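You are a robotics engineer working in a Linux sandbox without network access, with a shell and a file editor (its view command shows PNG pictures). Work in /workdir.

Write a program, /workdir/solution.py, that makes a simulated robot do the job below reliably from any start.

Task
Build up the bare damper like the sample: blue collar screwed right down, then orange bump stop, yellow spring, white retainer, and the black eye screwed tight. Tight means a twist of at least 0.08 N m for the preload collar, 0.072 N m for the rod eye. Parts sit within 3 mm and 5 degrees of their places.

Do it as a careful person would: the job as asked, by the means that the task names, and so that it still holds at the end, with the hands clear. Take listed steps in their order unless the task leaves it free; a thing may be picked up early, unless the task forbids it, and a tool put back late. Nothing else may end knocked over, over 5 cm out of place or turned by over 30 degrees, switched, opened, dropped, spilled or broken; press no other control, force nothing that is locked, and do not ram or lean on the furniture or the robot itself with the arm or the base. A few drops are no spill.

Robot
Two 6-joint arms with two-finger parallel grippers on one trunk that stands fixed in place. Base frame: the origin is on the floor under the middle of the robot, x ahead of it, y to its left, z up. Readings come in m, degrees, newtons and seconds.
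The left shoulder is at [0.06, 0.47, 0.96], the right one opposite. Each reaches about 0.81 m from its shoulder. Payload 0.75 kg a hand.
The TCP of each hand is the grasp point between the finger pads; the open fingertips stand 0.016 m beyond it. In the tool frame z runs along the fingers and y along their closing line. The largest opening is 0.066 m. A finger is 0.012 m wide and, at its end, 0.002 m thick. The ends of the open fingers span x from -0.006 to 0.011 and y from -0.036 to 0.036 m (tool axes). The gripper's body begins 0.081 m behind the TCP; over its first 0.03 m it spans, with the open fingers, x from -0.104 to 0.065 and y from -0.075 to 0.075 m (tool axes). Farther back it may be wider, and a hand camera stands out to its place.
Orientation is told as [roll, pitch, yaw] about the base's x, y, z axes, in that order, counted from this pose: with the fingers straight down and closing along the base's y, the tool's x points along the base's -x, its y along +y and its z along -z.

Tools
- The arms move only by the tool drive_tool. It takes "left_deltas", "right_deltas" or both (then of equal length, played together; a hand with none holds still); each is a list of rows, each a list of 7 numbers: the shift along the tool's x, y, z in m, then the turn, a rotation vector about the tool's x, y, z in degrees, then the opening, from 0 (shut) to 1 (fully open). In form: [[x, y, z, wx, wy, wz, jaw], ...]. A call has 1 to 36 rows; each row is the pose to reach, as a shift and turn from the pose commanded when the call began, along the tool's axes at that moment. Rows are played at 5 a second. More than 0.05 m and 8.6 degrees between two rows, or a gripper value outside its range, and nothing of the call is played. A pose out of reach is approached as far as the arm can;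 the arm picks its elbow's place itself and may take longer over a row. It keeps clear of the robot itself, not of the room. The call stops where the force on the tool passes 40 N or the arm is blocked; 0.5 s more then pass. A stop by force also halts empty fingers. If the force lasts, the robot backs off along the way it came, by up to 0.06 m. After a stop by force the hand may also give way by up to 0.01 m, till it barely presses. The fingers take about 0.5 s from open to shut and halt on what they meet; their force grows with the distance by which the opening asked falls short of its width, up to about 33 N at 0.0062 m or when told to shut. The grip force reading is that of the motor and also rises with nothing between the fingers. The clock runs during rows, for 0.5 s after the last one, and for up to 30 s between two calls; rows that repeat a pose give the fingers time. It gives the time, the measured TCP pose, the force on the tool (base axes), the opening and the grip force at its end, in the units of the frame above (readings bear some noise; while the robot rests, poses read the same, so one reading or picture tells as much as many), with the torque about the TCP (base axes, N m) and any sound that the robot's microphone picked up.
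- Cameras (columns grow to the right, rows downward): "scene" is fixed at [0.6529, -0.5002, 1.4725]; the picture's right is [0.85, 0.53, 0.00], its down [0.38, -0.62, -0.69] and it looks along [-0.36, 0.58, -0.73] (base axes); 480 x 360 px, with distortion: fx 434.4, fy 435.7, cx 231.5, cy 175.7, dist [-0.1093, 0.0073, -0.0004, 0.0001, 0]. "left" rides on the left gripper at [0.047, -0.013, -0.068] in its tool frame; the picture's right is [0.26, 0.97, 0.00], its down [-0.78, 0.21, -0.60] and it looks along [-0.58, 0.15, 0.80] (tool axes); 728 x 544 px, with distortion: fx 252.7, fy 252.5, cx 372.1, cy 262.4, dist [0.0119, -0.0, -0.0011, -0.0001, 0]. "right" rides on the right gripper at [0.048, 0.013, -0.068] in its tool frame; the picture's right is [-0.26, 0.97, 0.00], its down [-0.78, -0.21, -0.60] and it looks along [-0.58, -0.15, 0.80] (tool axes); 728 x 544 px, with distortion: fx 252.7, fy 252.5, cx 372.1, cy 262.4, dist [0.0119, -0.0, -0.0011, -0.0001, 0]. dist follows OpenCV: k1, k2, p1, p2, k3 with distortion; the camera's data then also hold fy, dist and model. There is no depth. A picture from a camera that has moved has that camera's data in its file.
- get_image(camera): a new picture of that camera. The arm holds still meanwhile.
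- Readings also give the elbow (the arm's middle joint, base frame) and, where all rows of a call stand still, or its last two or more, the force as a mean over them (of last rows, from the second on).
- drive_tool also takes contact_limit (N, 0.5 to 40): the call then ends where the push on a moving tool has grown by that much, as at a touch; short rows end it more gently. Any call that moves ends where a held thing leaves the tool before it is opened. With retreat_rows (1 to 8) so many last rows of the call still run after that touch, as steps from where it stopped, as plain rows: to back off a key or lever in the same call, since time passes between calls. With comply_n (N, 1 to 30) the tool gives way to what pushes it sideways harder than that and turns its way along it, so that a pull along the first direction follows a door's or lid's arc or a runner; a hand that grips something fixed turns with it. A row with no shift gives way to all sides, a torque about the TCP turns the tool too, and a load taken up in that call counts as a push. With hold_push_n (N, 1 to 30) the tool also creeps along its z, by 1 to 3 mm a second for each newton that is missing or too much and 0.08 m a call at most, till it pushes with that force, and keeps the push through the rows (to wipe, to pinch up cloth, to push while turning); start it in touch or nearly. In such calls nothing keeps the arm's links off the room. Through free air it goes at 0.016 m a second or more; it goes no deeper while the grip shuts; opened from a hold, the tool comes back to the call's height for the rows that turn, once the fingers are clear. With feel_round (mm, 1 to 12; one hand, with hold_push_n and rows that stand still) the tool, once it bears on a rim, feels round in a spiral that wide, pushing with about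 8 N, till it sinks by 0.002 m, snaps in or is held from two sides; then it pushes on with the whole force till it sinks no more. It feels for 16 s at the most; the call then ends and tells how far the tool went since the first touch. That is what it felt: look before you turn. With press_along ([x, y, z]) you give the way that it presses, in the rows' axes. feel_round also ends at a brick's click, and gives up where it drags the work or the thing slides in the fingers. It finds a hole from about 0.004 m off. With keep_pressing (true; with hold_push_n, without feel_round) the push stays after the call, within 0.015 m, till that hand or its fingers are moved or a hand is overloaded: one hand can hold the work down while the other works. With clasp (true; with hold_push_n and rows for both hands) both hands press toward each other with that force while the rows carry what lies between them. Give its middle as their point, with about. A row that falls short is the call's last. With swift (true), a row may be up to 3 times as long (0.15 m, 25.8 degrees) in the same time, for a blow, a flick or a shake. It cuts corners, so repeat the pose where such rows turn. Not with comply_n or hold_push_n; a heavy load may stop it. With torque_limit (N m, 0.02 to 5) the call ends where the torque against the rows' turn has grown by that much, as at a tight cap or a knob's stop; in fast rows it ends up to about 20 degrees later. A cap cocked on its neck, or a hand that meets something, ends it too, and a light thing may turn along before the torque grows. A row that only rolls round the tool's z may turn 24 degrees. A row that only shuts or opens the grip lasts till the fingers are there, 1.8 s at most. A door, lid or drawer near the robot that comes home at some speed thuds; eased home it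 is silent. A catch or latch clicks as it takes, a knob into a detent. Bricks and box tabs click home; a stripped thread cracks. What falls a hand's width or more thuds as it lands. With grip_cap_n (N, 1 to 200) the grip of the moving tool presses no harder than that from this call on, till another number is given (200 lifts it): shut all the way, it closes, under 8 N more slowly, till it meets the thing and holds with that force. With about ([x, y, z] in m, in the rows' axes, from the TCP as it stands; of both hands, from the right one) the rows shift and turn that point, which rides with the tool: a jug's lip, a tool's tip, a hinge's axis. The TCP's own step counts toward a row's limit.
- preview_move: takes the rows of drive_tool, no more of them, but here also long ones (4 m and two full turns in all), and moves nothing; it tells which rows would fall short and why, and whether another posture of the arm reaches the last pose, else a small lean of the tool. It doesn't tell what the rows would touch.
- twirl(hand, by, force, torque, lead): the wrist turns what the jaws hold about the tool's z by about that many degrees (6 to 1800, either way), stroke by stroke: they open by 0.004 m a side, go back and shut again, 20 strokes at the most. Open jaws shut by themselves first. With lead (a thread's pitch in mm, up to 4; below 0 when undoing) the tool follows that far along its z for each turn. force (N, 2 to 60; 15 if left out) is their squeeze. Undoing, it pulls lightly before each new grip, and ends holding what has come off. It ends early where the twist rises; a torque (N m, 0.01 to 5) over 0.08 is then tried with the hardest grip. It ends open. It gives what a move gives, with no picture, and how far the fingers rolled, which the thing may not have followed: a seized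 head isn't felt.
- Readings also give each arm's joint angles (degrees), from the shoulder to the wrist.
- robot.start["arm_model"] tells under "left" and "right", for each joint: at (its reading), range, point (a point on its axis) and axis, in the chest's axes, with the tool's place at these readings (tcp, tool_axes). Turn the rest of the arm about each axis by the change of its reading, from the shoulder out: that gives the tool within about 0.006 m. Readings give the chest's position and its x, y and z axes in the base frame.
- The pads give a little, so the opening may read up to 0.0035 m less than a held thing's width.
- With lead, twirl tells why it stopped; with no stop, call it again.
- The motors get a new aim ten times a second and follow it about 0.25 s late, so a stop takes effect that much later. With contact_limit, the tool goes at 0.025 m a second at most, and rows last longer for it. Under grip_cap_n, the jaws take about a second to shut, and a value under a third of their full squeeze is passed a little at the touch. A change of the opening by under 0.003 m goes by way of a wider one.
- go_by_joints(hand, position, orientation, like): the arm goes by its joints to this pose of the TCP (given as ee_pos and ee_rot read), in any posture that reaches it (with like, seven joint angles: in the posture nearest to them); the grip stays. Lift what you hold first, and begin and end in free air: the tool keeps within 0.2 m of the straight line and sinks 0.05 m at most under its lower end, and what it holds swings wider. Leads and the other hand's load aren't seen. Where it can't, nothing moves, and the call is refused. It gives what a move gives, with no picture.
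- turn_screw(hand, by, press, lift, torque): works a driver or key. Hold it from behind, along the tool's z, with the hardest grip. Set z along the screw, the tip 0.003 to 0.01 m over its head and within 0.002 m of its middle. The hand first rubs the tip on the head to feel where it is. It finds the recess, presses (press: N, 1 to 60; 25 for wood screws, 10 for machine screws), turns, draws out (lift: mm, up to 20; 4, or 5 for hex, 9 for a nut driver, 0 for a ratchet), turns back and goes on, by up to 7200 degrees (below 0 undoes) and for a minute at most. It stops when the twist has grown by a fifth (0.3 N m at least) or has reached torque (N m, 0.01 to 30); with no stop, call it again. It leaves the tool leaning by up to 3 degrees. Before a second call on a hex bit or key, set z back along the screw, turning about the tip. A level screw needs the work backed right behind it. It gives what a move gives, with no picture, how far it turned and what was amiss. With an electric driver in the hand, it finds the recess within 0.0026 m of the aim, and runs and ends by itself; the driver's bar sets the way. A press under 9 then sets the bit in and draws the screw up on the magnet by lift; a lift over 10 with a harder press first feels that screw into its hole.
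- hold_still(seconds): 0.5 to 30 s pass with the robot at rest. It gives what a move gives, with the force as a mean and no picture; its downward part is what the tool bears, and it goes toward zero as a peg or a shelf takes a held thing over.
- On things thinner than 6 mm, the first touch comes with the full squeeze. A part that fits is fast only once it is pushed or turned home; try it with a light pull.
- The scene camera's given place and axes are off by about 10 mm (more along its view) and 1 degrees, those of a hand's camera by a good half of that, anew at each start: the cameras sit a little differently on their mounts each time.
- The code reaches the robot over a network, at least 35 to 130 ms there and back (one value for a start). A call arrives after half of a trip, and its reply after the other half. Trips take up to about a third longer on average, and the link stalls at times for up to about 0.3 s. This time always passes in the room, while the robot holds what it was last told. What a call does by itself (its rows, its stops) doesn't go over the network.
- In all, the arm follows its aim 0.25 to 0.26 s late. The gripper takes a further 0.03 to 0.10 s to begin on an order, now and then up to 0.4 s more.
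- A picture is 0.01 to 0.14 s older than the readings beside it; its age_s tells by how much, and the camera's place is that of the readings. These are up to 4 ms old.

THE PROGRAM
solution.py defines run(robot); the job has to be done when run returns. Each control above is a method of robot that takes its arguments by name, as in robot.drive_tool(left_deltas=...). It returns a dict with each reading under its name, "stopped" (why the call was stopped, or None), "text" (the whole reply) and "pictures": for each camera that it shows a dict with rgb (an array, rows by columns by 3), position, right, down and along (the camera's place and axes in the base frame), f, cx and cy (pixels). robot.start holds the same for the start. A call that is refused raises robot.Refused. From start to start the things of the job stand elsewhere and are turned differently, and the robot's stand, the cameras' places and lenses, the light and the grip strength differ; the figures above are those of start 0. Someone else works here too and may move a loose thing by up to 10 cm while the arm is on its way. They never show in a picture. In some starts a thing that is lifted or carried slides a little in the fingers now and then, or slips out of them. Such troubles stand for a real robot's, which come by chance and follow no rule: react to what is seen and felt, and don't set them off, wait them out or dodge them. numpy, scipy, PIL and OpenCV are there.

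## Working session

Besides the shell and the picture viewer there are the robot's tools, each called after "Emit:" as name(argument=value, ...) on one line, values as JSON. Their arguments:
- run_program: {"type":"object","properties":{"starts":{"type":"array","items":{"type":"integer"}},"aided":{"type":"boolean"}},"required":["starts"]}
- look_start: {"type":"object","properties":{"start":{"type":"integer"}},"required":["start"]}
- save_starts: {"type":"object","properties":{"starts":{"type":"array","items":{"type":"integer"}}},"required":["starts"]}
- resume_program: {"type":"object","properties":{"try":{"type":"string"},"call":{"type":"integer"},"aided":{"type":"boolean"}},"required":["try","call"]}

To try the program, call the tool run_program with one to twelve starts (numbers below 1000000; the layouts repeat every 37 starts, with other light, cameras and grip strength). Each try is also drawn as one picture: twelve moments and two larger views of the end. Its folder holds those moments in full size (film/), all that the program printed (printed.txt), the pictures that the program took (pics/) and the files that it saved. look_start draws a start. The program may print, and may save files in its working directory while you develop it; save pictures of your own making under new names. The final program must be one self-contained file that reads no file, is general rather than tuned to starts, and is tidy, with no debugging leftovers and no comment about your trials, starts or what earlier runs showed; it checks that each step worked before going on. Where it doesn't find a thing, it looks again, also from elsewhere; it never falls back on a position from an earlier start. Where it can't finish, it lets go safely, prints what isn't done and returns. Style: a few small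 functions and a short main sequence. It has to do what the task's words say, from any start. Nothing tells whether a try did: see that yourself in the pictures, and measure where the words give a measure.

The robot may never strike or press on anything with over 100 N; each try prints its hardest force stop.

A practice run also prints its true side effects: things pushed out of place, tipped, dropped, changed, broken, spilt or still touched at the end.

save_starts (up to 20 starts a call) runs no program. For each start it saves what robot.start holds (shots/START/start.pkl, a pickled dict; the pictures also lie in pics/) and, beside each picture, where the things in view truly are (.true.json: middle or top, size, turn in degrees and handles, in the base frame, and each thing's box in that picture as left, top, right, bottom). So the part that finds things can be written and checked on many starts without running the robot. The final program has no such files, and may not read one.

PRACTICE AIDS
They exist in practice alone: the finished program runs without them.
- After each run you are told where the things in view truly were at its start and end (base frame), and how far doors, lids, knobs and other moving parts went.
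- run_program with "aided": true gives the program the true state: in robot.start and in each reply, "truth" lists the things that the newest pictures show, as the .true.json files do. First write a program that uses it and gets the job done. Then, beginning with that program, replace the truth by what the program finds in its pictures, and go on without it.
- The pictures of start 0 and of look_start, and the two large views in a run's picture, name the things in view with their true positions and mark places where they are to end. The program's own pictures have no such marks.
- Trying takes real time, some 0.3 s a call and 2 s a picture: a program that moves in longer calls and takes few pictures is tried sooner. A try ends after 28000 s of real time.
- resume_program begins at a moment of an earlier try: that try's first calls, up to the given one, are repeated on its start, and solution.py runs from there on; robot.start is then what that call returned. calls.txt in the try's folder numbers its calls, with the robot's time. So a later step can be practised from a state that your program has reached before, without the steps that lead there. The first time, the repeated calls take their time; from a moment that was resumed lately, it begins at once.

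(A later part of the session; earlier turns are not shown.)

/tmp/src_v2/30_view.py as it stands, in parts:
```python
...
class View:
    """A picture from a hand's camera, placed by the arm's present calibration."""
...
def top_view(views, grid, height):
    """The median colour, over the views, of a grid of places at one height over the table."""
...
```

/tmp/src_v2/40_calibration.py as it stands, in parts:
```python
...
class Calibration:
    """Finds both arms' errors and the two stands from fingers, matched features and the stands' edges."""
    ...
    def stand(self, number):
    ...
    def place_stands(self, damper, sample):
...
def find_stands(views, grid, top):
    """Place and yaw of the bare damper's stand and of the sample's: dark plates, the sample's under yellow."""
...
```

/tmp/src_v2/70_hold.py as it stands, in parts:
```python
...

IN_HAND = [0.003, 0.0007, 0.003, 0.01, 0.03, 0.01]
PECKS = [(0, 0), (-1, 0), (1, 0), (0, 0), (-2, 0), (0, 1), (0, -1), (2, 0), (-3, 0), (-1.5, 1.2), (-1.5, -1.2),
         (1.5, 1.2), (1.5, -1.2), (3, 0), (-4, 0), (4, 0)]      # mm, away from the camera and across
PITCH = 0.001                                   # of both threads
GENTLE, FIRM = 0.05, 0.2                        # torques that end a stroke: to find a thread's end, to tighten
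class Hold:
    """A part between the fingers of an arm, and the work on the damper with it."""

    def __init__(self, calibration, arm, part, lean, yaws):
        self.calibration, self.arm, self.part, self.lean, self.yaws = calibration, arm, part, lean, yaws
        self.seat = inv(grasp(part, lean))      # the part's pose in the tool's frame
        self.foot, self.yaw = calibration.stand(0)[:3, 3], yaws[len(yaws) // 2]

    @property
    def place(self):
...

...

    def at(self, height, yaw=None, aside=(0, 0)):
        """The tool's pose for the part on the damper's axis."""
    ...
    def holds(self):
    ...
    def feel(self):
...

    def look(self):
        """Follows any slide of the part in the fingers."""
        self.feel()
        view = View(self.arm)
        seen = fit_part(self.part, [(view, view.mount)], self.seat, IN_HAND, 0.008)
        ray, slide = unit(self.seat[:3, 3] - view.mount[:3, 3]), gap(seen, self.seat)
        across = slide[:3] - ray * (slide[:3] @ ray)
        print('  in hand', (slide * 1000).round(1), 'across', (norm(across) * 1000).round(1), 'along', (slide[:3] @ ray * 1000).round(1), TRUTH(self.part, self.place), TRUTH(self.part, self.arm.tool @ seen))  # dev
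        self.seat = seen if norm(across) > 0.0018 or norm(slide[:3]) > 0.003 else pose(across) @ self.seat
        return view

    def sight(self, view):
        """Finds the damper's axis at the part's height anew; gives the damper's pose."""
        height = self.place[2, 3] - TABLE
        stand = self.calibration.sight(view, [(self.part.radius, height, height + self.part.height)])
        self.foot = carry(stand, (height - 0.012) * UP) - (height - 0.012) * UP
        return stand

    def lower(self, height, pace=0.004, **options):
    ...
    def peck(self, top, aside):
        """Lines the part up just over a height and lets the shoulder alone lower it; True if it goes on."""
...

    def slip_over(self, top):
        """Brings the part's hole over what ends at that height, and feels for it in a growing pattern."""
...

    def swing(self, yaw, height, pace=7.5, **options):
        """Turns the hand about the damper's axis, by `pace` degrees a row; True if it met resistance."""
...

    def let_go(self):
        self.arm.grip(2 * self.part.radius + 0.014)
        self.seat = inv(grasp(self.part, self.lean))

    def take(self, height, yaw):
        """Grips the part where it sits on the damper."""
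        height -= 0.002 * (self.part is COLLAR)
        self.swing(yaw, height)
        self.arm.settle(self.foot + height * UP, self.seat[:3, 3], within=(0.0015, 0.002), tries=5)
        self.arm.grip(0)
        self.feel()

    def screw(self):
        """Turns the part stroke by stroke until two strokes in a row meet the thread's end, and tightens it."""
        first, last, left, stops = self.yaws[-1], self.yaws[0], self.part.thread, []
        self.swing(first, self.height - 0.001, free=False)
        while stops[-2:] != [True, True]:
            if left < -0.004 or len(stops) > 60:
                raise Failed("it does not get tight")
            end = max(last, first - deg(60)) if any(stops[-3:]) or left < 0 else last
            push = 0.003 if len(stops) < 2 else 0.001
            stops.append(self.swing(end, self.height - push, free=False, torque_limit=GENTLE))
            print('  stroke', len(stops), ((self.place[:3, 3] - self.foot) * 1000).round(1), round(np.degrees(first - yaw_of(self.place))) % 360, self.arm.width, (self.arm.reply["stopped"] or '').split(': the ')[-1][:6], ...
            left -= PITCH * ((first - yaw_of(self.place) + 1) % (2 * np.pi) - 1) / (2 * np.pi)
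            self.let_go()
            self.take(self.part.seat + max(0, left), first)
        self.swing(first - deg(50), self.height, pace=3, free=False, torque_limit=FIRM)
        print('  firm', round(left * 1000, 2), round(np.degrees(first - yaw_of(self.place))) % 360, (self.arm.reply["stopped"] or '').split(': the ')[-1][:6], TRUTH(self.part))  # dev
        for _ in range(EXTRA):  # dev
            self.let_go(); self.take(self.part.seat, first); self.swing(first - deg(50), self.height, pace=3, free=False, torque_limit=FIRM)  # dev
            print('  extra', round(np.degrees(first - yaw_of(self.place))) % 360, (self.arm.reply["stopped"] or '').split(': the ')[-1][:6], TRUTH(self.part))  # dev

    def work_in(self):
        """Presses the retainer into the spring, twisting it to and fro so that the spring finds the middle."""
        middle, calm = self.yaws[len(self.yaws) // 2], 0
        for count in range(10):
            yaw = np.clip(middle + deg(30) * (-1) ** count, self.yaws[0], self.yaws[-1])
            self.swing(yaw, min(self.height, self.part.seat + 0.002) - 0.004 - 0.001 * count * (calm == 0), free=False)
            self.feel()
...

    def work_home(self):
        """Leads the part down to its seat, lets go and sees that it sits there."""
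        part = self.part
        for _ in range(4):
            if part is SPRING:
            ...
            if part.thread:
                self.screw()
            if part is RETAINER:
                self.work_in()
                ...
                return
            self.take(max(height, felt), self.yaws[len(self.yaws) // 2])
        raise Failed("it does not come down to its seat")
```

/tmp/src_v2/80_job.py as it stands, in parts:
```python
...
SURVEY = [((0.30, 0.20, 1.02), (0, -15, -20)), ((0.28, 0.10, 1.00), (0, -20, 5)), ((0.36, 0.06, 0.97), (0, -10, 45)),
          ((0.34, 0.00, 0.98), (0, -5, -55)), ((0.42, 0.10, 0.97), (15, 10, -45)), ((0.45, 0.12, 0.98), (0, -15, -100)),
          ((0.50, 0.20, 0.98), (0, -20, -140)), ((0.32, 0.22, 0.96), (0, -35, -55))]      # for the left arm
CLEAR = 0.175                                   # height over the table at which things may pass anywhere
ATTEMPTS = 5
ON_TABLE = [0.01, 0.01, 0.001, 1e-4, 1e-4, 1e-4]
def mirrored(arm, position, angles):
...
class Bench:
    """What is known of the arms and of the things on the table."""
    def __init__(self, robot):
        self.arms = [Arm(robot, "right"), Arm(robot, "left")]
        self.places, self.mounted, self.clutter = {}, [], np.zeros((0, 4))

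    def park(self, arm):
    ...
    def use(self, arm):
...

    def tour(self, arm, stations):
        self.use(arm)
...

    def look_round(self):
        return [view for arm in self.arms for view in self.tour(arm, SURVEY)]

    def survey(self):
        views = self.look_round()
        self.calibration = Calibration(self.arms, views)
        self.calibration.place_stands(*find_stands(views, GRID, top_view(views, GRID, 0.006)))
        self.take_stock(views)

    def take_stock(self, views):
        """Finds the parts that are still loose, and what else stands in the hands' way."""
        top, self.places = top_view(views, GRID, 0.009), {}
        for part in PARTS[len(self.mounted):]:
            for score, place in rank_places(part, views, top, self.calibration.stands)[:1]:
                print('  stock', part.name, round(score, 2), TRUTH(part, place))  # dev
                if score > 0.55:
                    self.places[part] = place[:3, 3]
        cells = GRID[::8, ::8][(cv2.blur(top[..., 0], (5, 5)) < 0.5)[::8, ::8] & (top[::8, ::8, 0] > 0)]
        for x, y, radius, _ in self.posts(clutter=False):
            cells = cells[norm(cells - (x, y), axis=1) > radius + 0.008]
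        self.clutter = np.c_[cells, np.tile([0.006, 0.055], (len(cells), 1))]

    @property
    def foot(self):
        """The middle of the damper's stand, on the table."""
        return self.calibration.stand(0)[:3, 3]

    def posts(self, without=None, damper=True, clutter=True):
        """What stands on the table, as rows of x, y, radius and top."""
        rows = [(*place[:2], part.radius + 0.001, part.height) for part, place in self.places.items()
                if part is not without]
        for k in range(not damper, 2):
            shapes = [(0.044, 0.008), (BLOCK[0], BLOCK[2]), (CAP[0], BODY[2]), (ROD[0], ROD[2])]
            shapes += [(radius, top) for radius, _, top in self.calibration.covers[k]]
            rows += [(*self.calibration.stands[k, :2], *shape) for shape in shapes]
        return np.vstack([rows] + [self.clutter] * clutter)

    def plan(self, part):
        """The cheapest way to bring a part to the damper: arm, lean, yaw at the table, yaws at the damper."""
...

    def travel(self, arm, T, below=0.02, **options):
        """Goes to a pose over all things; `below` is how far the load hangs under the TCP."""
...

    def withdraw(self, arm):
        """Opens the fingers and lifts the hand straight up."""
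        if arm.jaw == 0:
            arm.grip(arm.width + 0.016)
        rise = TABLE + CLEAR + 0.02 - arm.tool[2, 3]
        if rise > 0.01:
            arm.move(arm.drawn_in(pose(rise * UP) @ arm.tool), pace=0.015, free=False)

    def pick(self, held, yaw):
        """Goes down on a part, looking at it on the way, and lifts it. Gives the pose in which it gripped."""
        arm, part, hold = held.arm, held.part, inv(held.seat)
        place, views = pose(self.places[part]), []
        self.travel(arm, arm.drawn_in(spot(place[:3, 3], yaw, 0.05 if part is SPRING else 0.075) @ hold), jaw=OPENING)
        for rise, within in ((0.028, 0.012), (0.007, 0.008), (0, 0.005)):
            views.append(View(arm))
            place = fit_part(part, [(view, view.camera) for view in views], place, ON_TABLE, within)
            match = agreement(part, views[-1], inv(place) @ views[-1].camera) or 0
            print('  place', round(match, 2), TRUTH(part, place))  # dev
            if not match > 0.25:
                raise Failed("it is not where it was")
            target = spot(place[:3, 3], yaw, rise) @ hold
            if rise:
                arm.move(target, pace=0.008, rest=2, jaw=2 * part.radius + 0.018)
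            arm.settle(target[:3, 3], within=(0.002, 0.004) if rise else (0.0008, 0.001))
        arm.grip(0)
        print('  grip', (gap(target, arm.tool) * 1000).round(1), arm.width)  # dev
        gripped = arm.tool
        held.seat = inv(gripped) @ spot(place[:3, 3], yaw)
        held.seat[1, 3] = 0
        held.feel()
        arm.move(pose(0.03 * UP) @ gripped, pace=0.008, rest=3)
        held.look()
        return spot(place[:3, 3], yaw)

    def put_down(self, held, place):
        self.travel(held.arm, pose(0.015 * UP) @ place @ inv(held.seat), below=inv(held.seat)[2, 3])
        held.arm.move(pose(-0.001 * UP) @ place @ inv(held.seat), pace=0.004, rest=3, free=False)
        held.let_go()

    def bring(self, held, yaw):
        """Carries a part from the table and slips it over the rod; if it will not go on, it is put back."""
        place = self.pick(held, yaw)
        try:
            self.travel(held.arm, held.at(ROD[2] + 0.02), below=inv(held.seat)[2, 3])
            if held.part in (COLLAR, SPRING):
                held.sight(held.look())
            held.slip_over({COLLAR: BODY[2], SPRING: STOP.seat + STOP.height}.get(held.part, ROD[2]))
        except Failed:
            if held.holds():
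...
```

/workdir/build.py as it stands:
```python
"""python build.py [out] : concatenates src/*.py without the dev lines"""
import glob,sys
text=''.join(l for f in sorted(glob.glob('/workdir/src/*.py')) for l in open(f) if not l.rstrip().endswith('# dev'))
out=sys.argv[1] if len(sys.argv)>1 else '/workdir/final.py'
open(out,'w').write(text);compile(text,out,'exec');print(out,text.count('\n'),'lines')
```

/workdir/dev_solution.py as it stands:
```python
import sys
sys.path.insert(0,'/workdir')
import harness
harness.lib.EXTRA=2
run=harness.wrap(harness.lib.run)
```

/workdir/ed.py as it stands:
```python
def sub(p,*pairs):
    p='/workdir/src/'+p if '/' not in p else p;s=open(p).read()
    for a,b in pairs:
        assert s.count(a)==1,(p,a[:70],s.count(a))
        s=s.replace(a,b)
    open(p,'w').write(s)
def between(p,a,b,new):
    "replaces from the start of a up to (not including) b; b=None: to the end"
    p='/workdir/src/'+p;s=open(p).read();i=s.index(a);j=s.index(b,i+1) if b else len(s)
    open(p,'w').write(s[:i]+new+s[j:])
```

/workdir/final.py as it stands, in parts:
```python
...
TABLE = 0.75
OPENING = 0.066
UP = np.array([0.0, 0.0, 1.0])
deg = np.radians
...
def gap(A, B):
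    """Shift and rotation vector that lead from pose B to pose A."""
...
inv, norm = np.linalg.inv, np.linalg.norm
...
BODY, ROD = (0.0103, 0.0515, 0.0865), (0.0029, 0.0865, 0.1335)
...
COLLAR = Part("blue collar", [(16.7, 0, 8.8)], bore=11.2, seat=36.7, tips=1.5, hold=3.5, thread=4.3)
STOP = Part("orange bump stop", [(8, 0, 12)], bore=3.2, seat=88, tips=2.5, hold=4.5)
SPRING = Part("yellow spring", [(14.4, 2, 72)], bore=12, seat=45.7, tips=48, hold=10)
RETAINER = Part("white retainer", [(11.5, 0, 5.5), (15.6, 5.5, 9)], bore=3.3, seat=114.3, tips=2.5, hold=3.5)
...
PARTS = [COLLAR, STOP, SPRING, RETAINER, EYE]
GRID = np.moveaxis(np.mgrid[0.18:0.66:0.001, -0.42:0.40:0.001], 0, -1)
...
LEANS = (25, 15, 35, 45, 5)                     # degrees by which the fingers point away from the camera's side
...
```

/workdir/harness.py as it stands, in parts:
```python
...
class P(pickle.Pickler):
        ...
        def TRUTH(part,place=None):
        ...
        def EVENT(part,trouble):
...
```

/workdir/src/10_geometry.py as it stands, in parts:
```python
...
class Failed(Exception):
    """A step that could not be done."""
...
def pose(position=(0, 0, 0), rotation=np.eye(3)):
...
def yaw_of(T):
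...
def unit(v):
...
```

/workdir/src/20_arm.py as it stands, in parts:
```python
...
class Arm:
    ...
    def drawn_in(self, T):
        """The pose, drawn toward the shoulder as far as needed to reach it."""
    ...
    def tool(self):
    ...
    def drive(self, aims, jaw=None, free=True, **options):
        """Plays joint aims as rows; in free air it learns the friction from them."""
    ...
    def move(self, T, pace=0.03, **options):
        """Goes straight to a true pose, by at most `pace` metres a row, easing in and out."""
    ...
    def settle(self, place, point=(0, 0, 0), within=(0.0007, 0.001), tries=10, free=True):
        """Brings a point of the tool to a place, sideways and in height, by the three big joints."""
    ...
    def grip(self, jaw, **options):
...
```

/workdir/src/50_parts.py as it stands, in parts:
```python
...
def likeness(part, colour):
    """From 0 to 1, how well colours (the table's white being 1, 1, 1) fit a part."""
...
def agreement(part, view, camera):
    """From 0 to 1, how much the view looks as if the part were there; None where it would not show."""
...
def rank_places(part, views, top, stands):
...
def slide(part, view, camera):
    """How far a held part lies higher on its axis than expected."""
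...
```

```bash
cd /workdir; python - <<'EOF'
from ed import *
sub('70_hold.py',('IN_HAND = [0.003, 0.0007, 0.003, 0.01, 0.03, 0.01]','IN_HAND = [0.001, 0.0007, 0.001, 0.01, 0.01, 0.01]'),
('lean, yaws):\n        self.calibration, self.arm','lean, yaws=(0,)):\n        self.calibration, self.arm'),
("""        self.foot, self.yaw = calibration.stand(0)[:3, 3], yaws[len(yaws) // 2]
""","""        self.foot, self.yaw, self.risen = calibration.stand(0)[:3, 3], self.middle, 0

    @property
    def middle(self):
        return self.yaws[len(self.yaws) // 2]
"""),
("        middle, calm = self.yaws[len(self.yaws) // 2], 0\n","        calm = 0\n"),("np.clip(middle + deg","np.clip(self.middle + deg"),
("self.take(max(height, felt), self.yaws[len(self.yaws) // 2])","self.take(max(height, felt), self.middle)"))
between('70_hold.py','    def look(self)','    def sight','''    def look(self):
        """Follows any slide of the part in the fingers."""
        self.feel()
        view = View(self.arm)
        rise = slide(self.part, view, inv(self.seat) @ view.mount)
        if abs(rise) > 0.002:
            self.seat, self.risen = self.seat @ pose(rise * UP), self.risen + rise
        shift = gap(fit_part(self.part, [(view, view.mount)], self.seat, IN_HAND, 0.0015), self.seat)[:3]
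        ray = unit(self.seat[:3, 3] - view.mount[:3, 3])
        self.seat = pose(shift - ray * (shift @ ray)) @ self.seat
        print('  in hand', round(rise * 1000, 1), (shift * 1000).round(1), TRUTH(self.part, self.place))  # dev
        if not -self.part.hold < self.risen < 0.004:
            raise Failed("it slid in the fingers")
        return view

''')
between('70_hold.py','    def slip_over','    def swing','''    def caught(self):
        """True if the rod keeps the part from following the arm from side to side."""
        self.lower(ROD[2] - 0.007, free=False)
        aim, places = self.arm.aim, []
        for way in (1, -1, 0):
            self.arm.drive([aim + way * SWAY] * 3, free=False)
            places.append(self.place[:2, 3])
        print('  sway', (norm(places[0] - places[1]) * 1000).round(1), round(self.height * 1000, 1), TRUTH(self.part))  # dev
        return norm(places[0] - places[1]) < 0.6 * 2 * SWAY[0] * norm(self.foot[:2] - self.arm.points[1, :2]) or True

    def slip_over(self, top):
        """Brings the part's hole over what ends at that height, and feels for it in a growing pattern."""
        for count, aside in enumerate(PECKS):
            self.lower(top + 0.011, free=count == 0)
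            if count == 0 and top == ROD[2]:  # dev
                aim = self.arm.aim; self.arm.drive([aim + SWAY] * 3); a = self.place[:2, 3]; self.arm.drive([aim - SWAY] * 3); print('  free sway', (norm(a - self.place[:2, 3]) * 1000).round(1)); self.arm.lead[0] = -1; self.lower(top + 0.011)  # dev
            if count % 2 == 0:
                self.sight(self.look())
            if self.peck(top, np.array(aside) / 1000) and (top < ROD[2] or self.caught()):
                return
        raise Failed("it does not go on")

''')
between('70_hold.py','    def take(self','    def work_in','''    def take(self, height, yaw):
        """Grips the part where it sits on the damper."""
        height -= 0.0015 * (self.part is COLLAR)
        self.swing(yaw, height + 0.001)
        self.arm.settle(self.foot + height * UP, self.seat[:3, 3], within=(0.0015, 0.0028))
        self.arm.grip(0)
        self.feel()

    def stroke(self, by, push, pace, torque):
        """Turns the part clockwise by up to an angle; gives the angle and whether it met that torque."""
        start = self.yaw
        stopped = self.swing(max(self.yaws[0], start - by), self.height - push, pace, free=False, torque_limit=torque)
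        return (start - yaw_of(self.place) + 1) % (2 * np.pi) - 1, stopped

    def screw(self, left):
        """Turns the part down by about so far: till two gentle strokes in a row stop, then three times firmly."""
        tight, stopped = 0, False
        for count in range(60):
            if tight < 2:
                angle, stopped = self.stroke(deg(60) if stopped or left < 0 else np.pi, 0.003 if count < 3 else 0.001, 7.5, GENTLE)
            else:
                angle, stopped = self.stroke(deg(50), 0, 3, FIRM)
            left -= PITCH * angle / (2 * np.pi)
            tight = tight + 1 if stopped or (tight >= 2 and left < 0.001) else 0
            print('  stroke', count, tight, ((self.place[:3, 3] - self.foot) * 1000).round(1), round(np.degrees(angle)), round(left * 1000, 1), self.arm.width, 'stop' * stopped, TRUTH(self.part))  # dev
            if tight == 5:
                return
            if left < -0.004:
                break
            self.let_go()
            self.take(self.part.seat + max(0, left), self.yaws[-1])
        raise Failed("it does not get tight")

''')
sub('70_hold.py',('''PITCH = 0.001 ''','''SWAY = deg([0.7, 0, 0, 0, 0, 0])
PITCH = 0.001 '''),
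('''    def work_home(self):
        """Leads the part down to its seat, lets go and sees that it sits there."""
        part = self.part
''','''    def work_home(self, height):
        """Leads the part down from a height to its seat, lets go and sees that it sits there."""
        part = self.part
'''),
('                self.screw()\n','                self.screw(min(height - part.seat, part.thread))\n'),
('''        self.seat = inv(grasp(self.part, self.lean))

''','''        self.seat, self.risen = inv(grasp(self.part, self.lean)), 0

'''))

between('80_job.py','    def tour','    @property','''    def look_round(self):
        """Pictures of the table from both hands, each time from somewhat other places."""
        shift, spin = VARIED[self.tours % len(VARIED)]
        self.tours, views = self.tours + 1, []
        for arm in self.arms:
            self.use(arm)
            for position, angles in SURVEY:
                station = mirrored(arm, np.add(position, shift), np.add(angles, (0, 0, spin)))
                arm.move(arm.drawn_in(station), pace=0.045, jaw=OPENING, rest=4)
                views.append(View(arm))
        return views

    def survey(self):
        """Finds the errors of the arms, the two stands and the parts."""
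        for _ in VARIED:
            with suppress(Failed):
                views = self.look_round()
                self.calibration = Calibration(self.arms, views)
                self.calibration.place_stands(*find_stands(views, GRID, top_view(views, GRID, 0.006)))
                return self.take_stock(views)
        raise Failed("the damper and the sample were not both found")

    def take_stock(self, views):
        """Finds the parts that are still loose, what else stands in the hands' way, and where the table is bare."""
        top, self.places = top_view(views, GRID, 0.009), {}
        for part in PARTS[len(self.mounted):]:
            for score, place in rank_places(part, views, top, self.calibration.stands)[:1]:
                print('  stock', part.name, round(score, 2), TRUTH(part, place))  # dev
                if score > 0.55:
                    self.places[part] = place[:3, 3]
        cells = GRID[::8, ::8][(cv2.blur(top[..., 0], (5, 5)) < 0.5)[::8, ::8] & (top[::8, ::8, 0] > 0)]
        for x, y, radius, _ in self.posts(clutter=False):
            cells = cells[norm(cells - (x, y), axis=1) > radius + 0.008]
        self.clutter = np.c_[cells, np.tile([0.006, 0.055], (len(cells), 1))]
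        bare = cv2.blur(likeness(RETAINER, top), (70, 70), borderType=cv2.BORDER_CONSTANT) > 0.93
        self.bare = GRID[::40, ::40][bare[::40, ::40]]

''')
between('80_job.py','    def plan(','    def travel','''    def plan(self, part, place):
        """The cheapest way to bring a part from a place to the damper: its cost, the hold, the yaw at the table."""
        best = np.inf, None, None
        for arm, lean in itertools.product(self.arms, LEANS):
            yaws = mount_yaws(arm, part, self.foot, lean, self.posts(part, damper=False))
            cost, yaw = mount_cost(part, yaws) + abs(lean - LEANS[0]) / 12, None
            if cost < best[0] and place is not None:
                extra, yaw = best_pick(arm, part, place, lean, self.posts(part))
                cost += extra
            if cost < best[0]:
                best = cost, Hold(self.calibration, arm, part, lean, yaws), yaw
        return best

    def set_out(self, part):
        """If a part stands awkwardly for the hand that is to mount it, first sets it down in the open."""
        place, posts = self.places[part], self.posts(part)
        direct = self.plan(part, place)[0]
        if direct < 2:
            return
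        picks = [(*best_pick(arm, part, place, lean, posts), arm, lean) for arm in self.arms for lean in LEANS]
        cost, yaw, arm, lean = min(picks, key=lambda pick: pick[0] + abs(pick[3] - LEANS[0]) / 40)
        spots = [np.r_[xy, TABLE] for xy in self.bare if (norm(posts[:, :2] - xy, axis=1) - posts[:, 2]).min() > 0.04]
        for free in sorted(spots, key=lambda free: norm(free - self.foot * [0.7, 1, 1]))[:25]:
            extra, free_yaw = best_pick(arm, part, free, lean, posts)
            if extra < 1 and cost + extra + 1 + self.plan(part, free)[0] < min(direct, cost + 5):
                print(part.name, 'set out', round(direct, 2), round(cost, 2), arm.name, lean, free)  # dev
                held = Hold(self.calibration, arm, part, lean)
                self.bring(held, yaw, lambda: self.put_down(held, spot(free, free_yaw)))
                self.withdraw(arm)
                self.places[part] = free
                return

''')
between('80_job.py','    def withdraw','    def pick','''    def withdraw(self, arm):
        """Opens the fingers and lifts the hand straight up."""
        for _ in range(3):
            with suppress(Failed):
                if arm.jaw == 0:
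                    arm.grip(arm.width + 0.016)
                rise = TABLE + CLEAR + 0.02 - arm.tool[2, 3]
                if rise > 0.01:
                    arm.move(arm.drawn_in(pose(rise * UP) @ arm.tool), pace=0.015, free=False)
                return

''')
between('80_job.py','    def pick',None,'''    def pick(self, held, yaw):
        """Goes down on a part, looking at it on the way, and grips it. Gives the pose in which it stood."""
        arm, part, hold = held.arm, held.part, inv(held.seat)
        place, views = pose(self.places[part]), []
        self.use(arm)
        self.travel(arm, arm.drawn_in(spot(place[:3, 3], yaw, 0.05 if part is SPRING else 0.075) @ hold), jaw=OPENING)
        for rise, within, least in ((0.028, 0.012, 0.5), (0.007, 0.008, 0.5), (0, 0.005, 0.25)):
            views.append(View(arm))
            place = fit_part(part, [(view, view.camera) for view in views], place, ON_TABLE, within)
            matches = [agreement(part, view, inv(place) @ view.camera) or 0 for view in views]
            print('  place', np.round(matches, 2), TRUTH(part, place))  # dev
            if not (matches[-1] > least and matches[0] > 0.5):
                raise Failed("it is not where it was")
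            target = spot(place[:3, 3], yaw, rise) @ hold
            if rise:
                arm.move(target, pace=0.008, rest=2, jaw=2 * part.radius + 0.018)
            arm.settle(target[:3, 3], within=(0.002, 0.004) if rise else (0.0008, 0.001))
        arm.grip(0)
        print('  grip', (gap(target, arm.tool) * 1000).round(1), arm.width)  # dev
        held.seat = inv(arm.tool) @ spot(place[:3, 3], yaw)
        held.seat[1, 3] = 0
        held.feel()
        return spot(place[:3, 3], yaw)

    def put_down(self, held, place):
        arm, hold = held.arm, inv(held.seat)
        if norm(held.place[:2, 3] - place[:2, 3]) > 0.015:
            self.travel(arm, arm.drawn_in(pose(0.03 * UP) @ place @ hold), below=hold[2, 3])
        arm.move(pose(0.008 * UP) @ place @ hold, pace=0.008, rest=3)
        arm.move(pose(-0.001 * UP) @ place @ hold, pace=0.003, rest=3, free=False)
        held.let_go()

    def bring(self, held, yaw, deliver):
        """Picks a part up and delivers it; if that fails while it is still held, it is put back."""
        place = self.pick(held, yaw)
        try:
            held.arm.move(held.arm.drawn_in(pose(0.03 * UP) @ held.arm.tool), pace=0.008, rest=3)
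            held.look()
            deliver()
        except Failed:
            if held.holds():
                self.put_down(held, place)
            raise

    def thread_on(self, held):
        """Carries a part to the damper and slips it over the rod."""
        self.travel(held.arm, held.at(ROD[2] + 0.02), below=inv(held.seat)[2, 3])
        self.brought = held.part
        if held.part in (COLLAR, SPRING):
            held.sight(held.look())
        held.slip_over({COLLAR: BODY[2], SPRING: STOP.seat + STOP.height}.get(held.part, ROD[2]))

    def regrip(self, held):
        """Grips a part that has come to lie on the damper; gives its height."""
        part = held.part
        self.use(held.arm)
        self.travel(held.arm, held.at(ROD[2] + 0.02), jaw=2 * part.radius + 0.02)
        held.arm.move(held.at(part.seat + 0.008), pace=0.008, rest=3)
        view = View(held.arm)
        height = height_on_rod(part, view, inv(held.sight(view)) @ view.camera)
        held.take(height, held.yaw)
        return height

    def mount(self, part):
        """Puts a part, from the table or from where it lies on the damper, on its seat."""
        if part in self.places:
            self.set_out(part)
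        elif part is not self.brought:
            raise Failed("it was not found")
        cost, held, yaw = self.plan(part, self.places.get(part))
        if held is None:
            raise Failed("no hand can bring it to the damper")
        print(part.name, 'plan', round(cost, 2), held.arm.name, held.lean, yaw and round(np.degrees(yaw)), np.degrees([held.yaws[0], held.yaws[-1]]).round())  # dev
        if part in self.places:
            self.bring(held, yaw, lambda: self.thread_on(held))
            held.work_home(ROD[2])
        else:
            held.work_home(self.regrip(held))
        self.withdraw(held.arm)
        self.places.pop(part, None)
        self.mounted.append(part)
        self.calibration.covers[0].append((part.radius, part.seat, part.seat + part.height))

    def install(self, part):
        """Mounts one part; after a mishap it looks round and starts again."""
        for _ in range(ATTEMPTS):
            try:
                return self.mount(part)
            except Failed as trouble:
                print(f"The {part.name}: {trouble}.")
                EVENT(part, trouble)  # dev
                for arm in self.arms:
                    self.withdraw(arm)
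                self.take_stock(self.look_round())
        raise Failed(f"the {part.name} could not be put on")


def run(robot):
    bench = Bench(robot)
    try:
        bench.survey()
        CHECK('survey', bench)  # dev
        for part in PARTS:
            bench.install(part)
        print("The damper is built up.")
    except (Failed, robot.Refused) as trouble:
        print(f"Stopped: {trouble}. Not done: {', '.join(part.name for part in PARTS[len(bench.mounted):])}.")
    for arm in bench.arms:
        with suppress(Failed, robot.Refused):
            bench.withdraw(arm)
            bench.park(arm)
''')
sub('80_job.py',('''CLEAR = 0.175 ''','''VARIED = [((0, 0, 0), 0), ((-0.03, 0.03, 0), 15), ((0.02, -0.03, 0), -15)]              # shifts and turns of those
CLEAR = 0.175 '''),('ATTEMPTS = 5','ATTEMPTS = 6'),
('''        self.places, self.mounted, self.clutter = {}, [], np.zeros((0, 4))
''','''        self.places, self.clutter, self.bare = {}, np.zeros((0, 4)), []
        self.mounted, self.brought, self.tours = [], None, 0
'''))
EOF
sed -i 's/harness.lib.EXTRA=2//' solution.py; cp solution.py dev_solution.py; python build.py; rm -rf /tmp/rp; python replay.py 025_start6; cat /tmp/rp/dbg.txt | cut -c1-150
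```

```text
/workdir/final.py 1277 lines
!! call 42 blue collar: it is not where it was hand z0.791 T[ 571 -102  754] y-165 t0
log ends/differs at 96: drive_tool
  stock blue collar 0.95 E[-3.   0.   0.4] t0/0
  stock orange bump stop 1.0 E[-2.  1.  0.] t0/0
  stock yellow spring 0.85 E[-2.  0.  0.] t0/0
  stock white retainer 1.0 E[-2.   1.   0.5] t0/0
  stock black rod eye 0.91 E[-1.  1.  0.] t0/0
== checkpoint survey call 34
blue collar set out inf 1.83 right 5 [ 0.34 -0.1   0.75]
  place [1.] E[-0.9  0.1  0.8] t0/0
  place [0.21 0.  ] E[-71.9  29.9   1.1] t0/0
The blue collar: it is not where it was.
!! call 42 blue collar: it is not where it was hand z0.791 T[ 571 -102  754] y-165 t0
  stock blue collar 0.95 E[-4.   1.   0.4] t0/0
  stock orange bump stop 1.0 E[-2.  1.  0.] t0/0
  stock yellow spring 0.83 E[-2.  0.  0.] t0/0
  stock white retainer 1.0 E[-2.   1.   0.5] t0/0
  stock black rod eye 0.83 E[-1.  1.  0.] t0/0
blue collar set out inf 1.62 right 15 [ 0.34 -0.18  0.75]
  place [1.] E[-2.  -0.1  1.8] t0/0
  place [1. 1.] E[-2.  -0.1  1.7] t0/0
  place [1. 1. 1.] E[-1.9 -0.2  1.5] t0/0
  grip [ 0.8  1.1  1.1  7.   0.8 -2. ] 0.0325
  in hand -0.2 [ 0.5 -0.7 -0.3] E[-2.   0.   0.3] t3/2
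```

```bash
cd /workdir; ls; wc -l src/*.py
```

```text
__pycache__
ba.py
build.py
cal.pkl
dev.py
dev_solution.py
ed.py
final.py
fitstand.py
harness.py
kin.py
lib.py
logs.py
montage.py
off.py
pics
rec.py
replay.py
runs
sfm.py
shots
solution.py
src
start0
survey.pkl
survey_x.pkl
t_back.py
t_band.py
t_cal.py
t_col.py
t_dims.py
t_epi.py
t_epi2.py
t_ext.py
t_find.py
t_finger.py
t_hand.py
t_hand2.py
t_lag.py
t_lag2.py
t_log.py
t_mem.py
t_ortho.py
t_plan.py
t_plan2.py
t_rod.py
t_sight.py
t_slide.py
t_spring.py
t_stock.py
t_survey.py
t_tau.py
t_tau2.py
t_tmp.py
t_v.py
view
   60 src/10_geometry.py
  182 src/20_arm.py
  161 src/30_view.py
  165 src/40_calibration.py
  212 src/50_parts.py
   79 src/60_plan.py
  189 src/70_hold.py
  246 src/80_job.py
 1294 total
```

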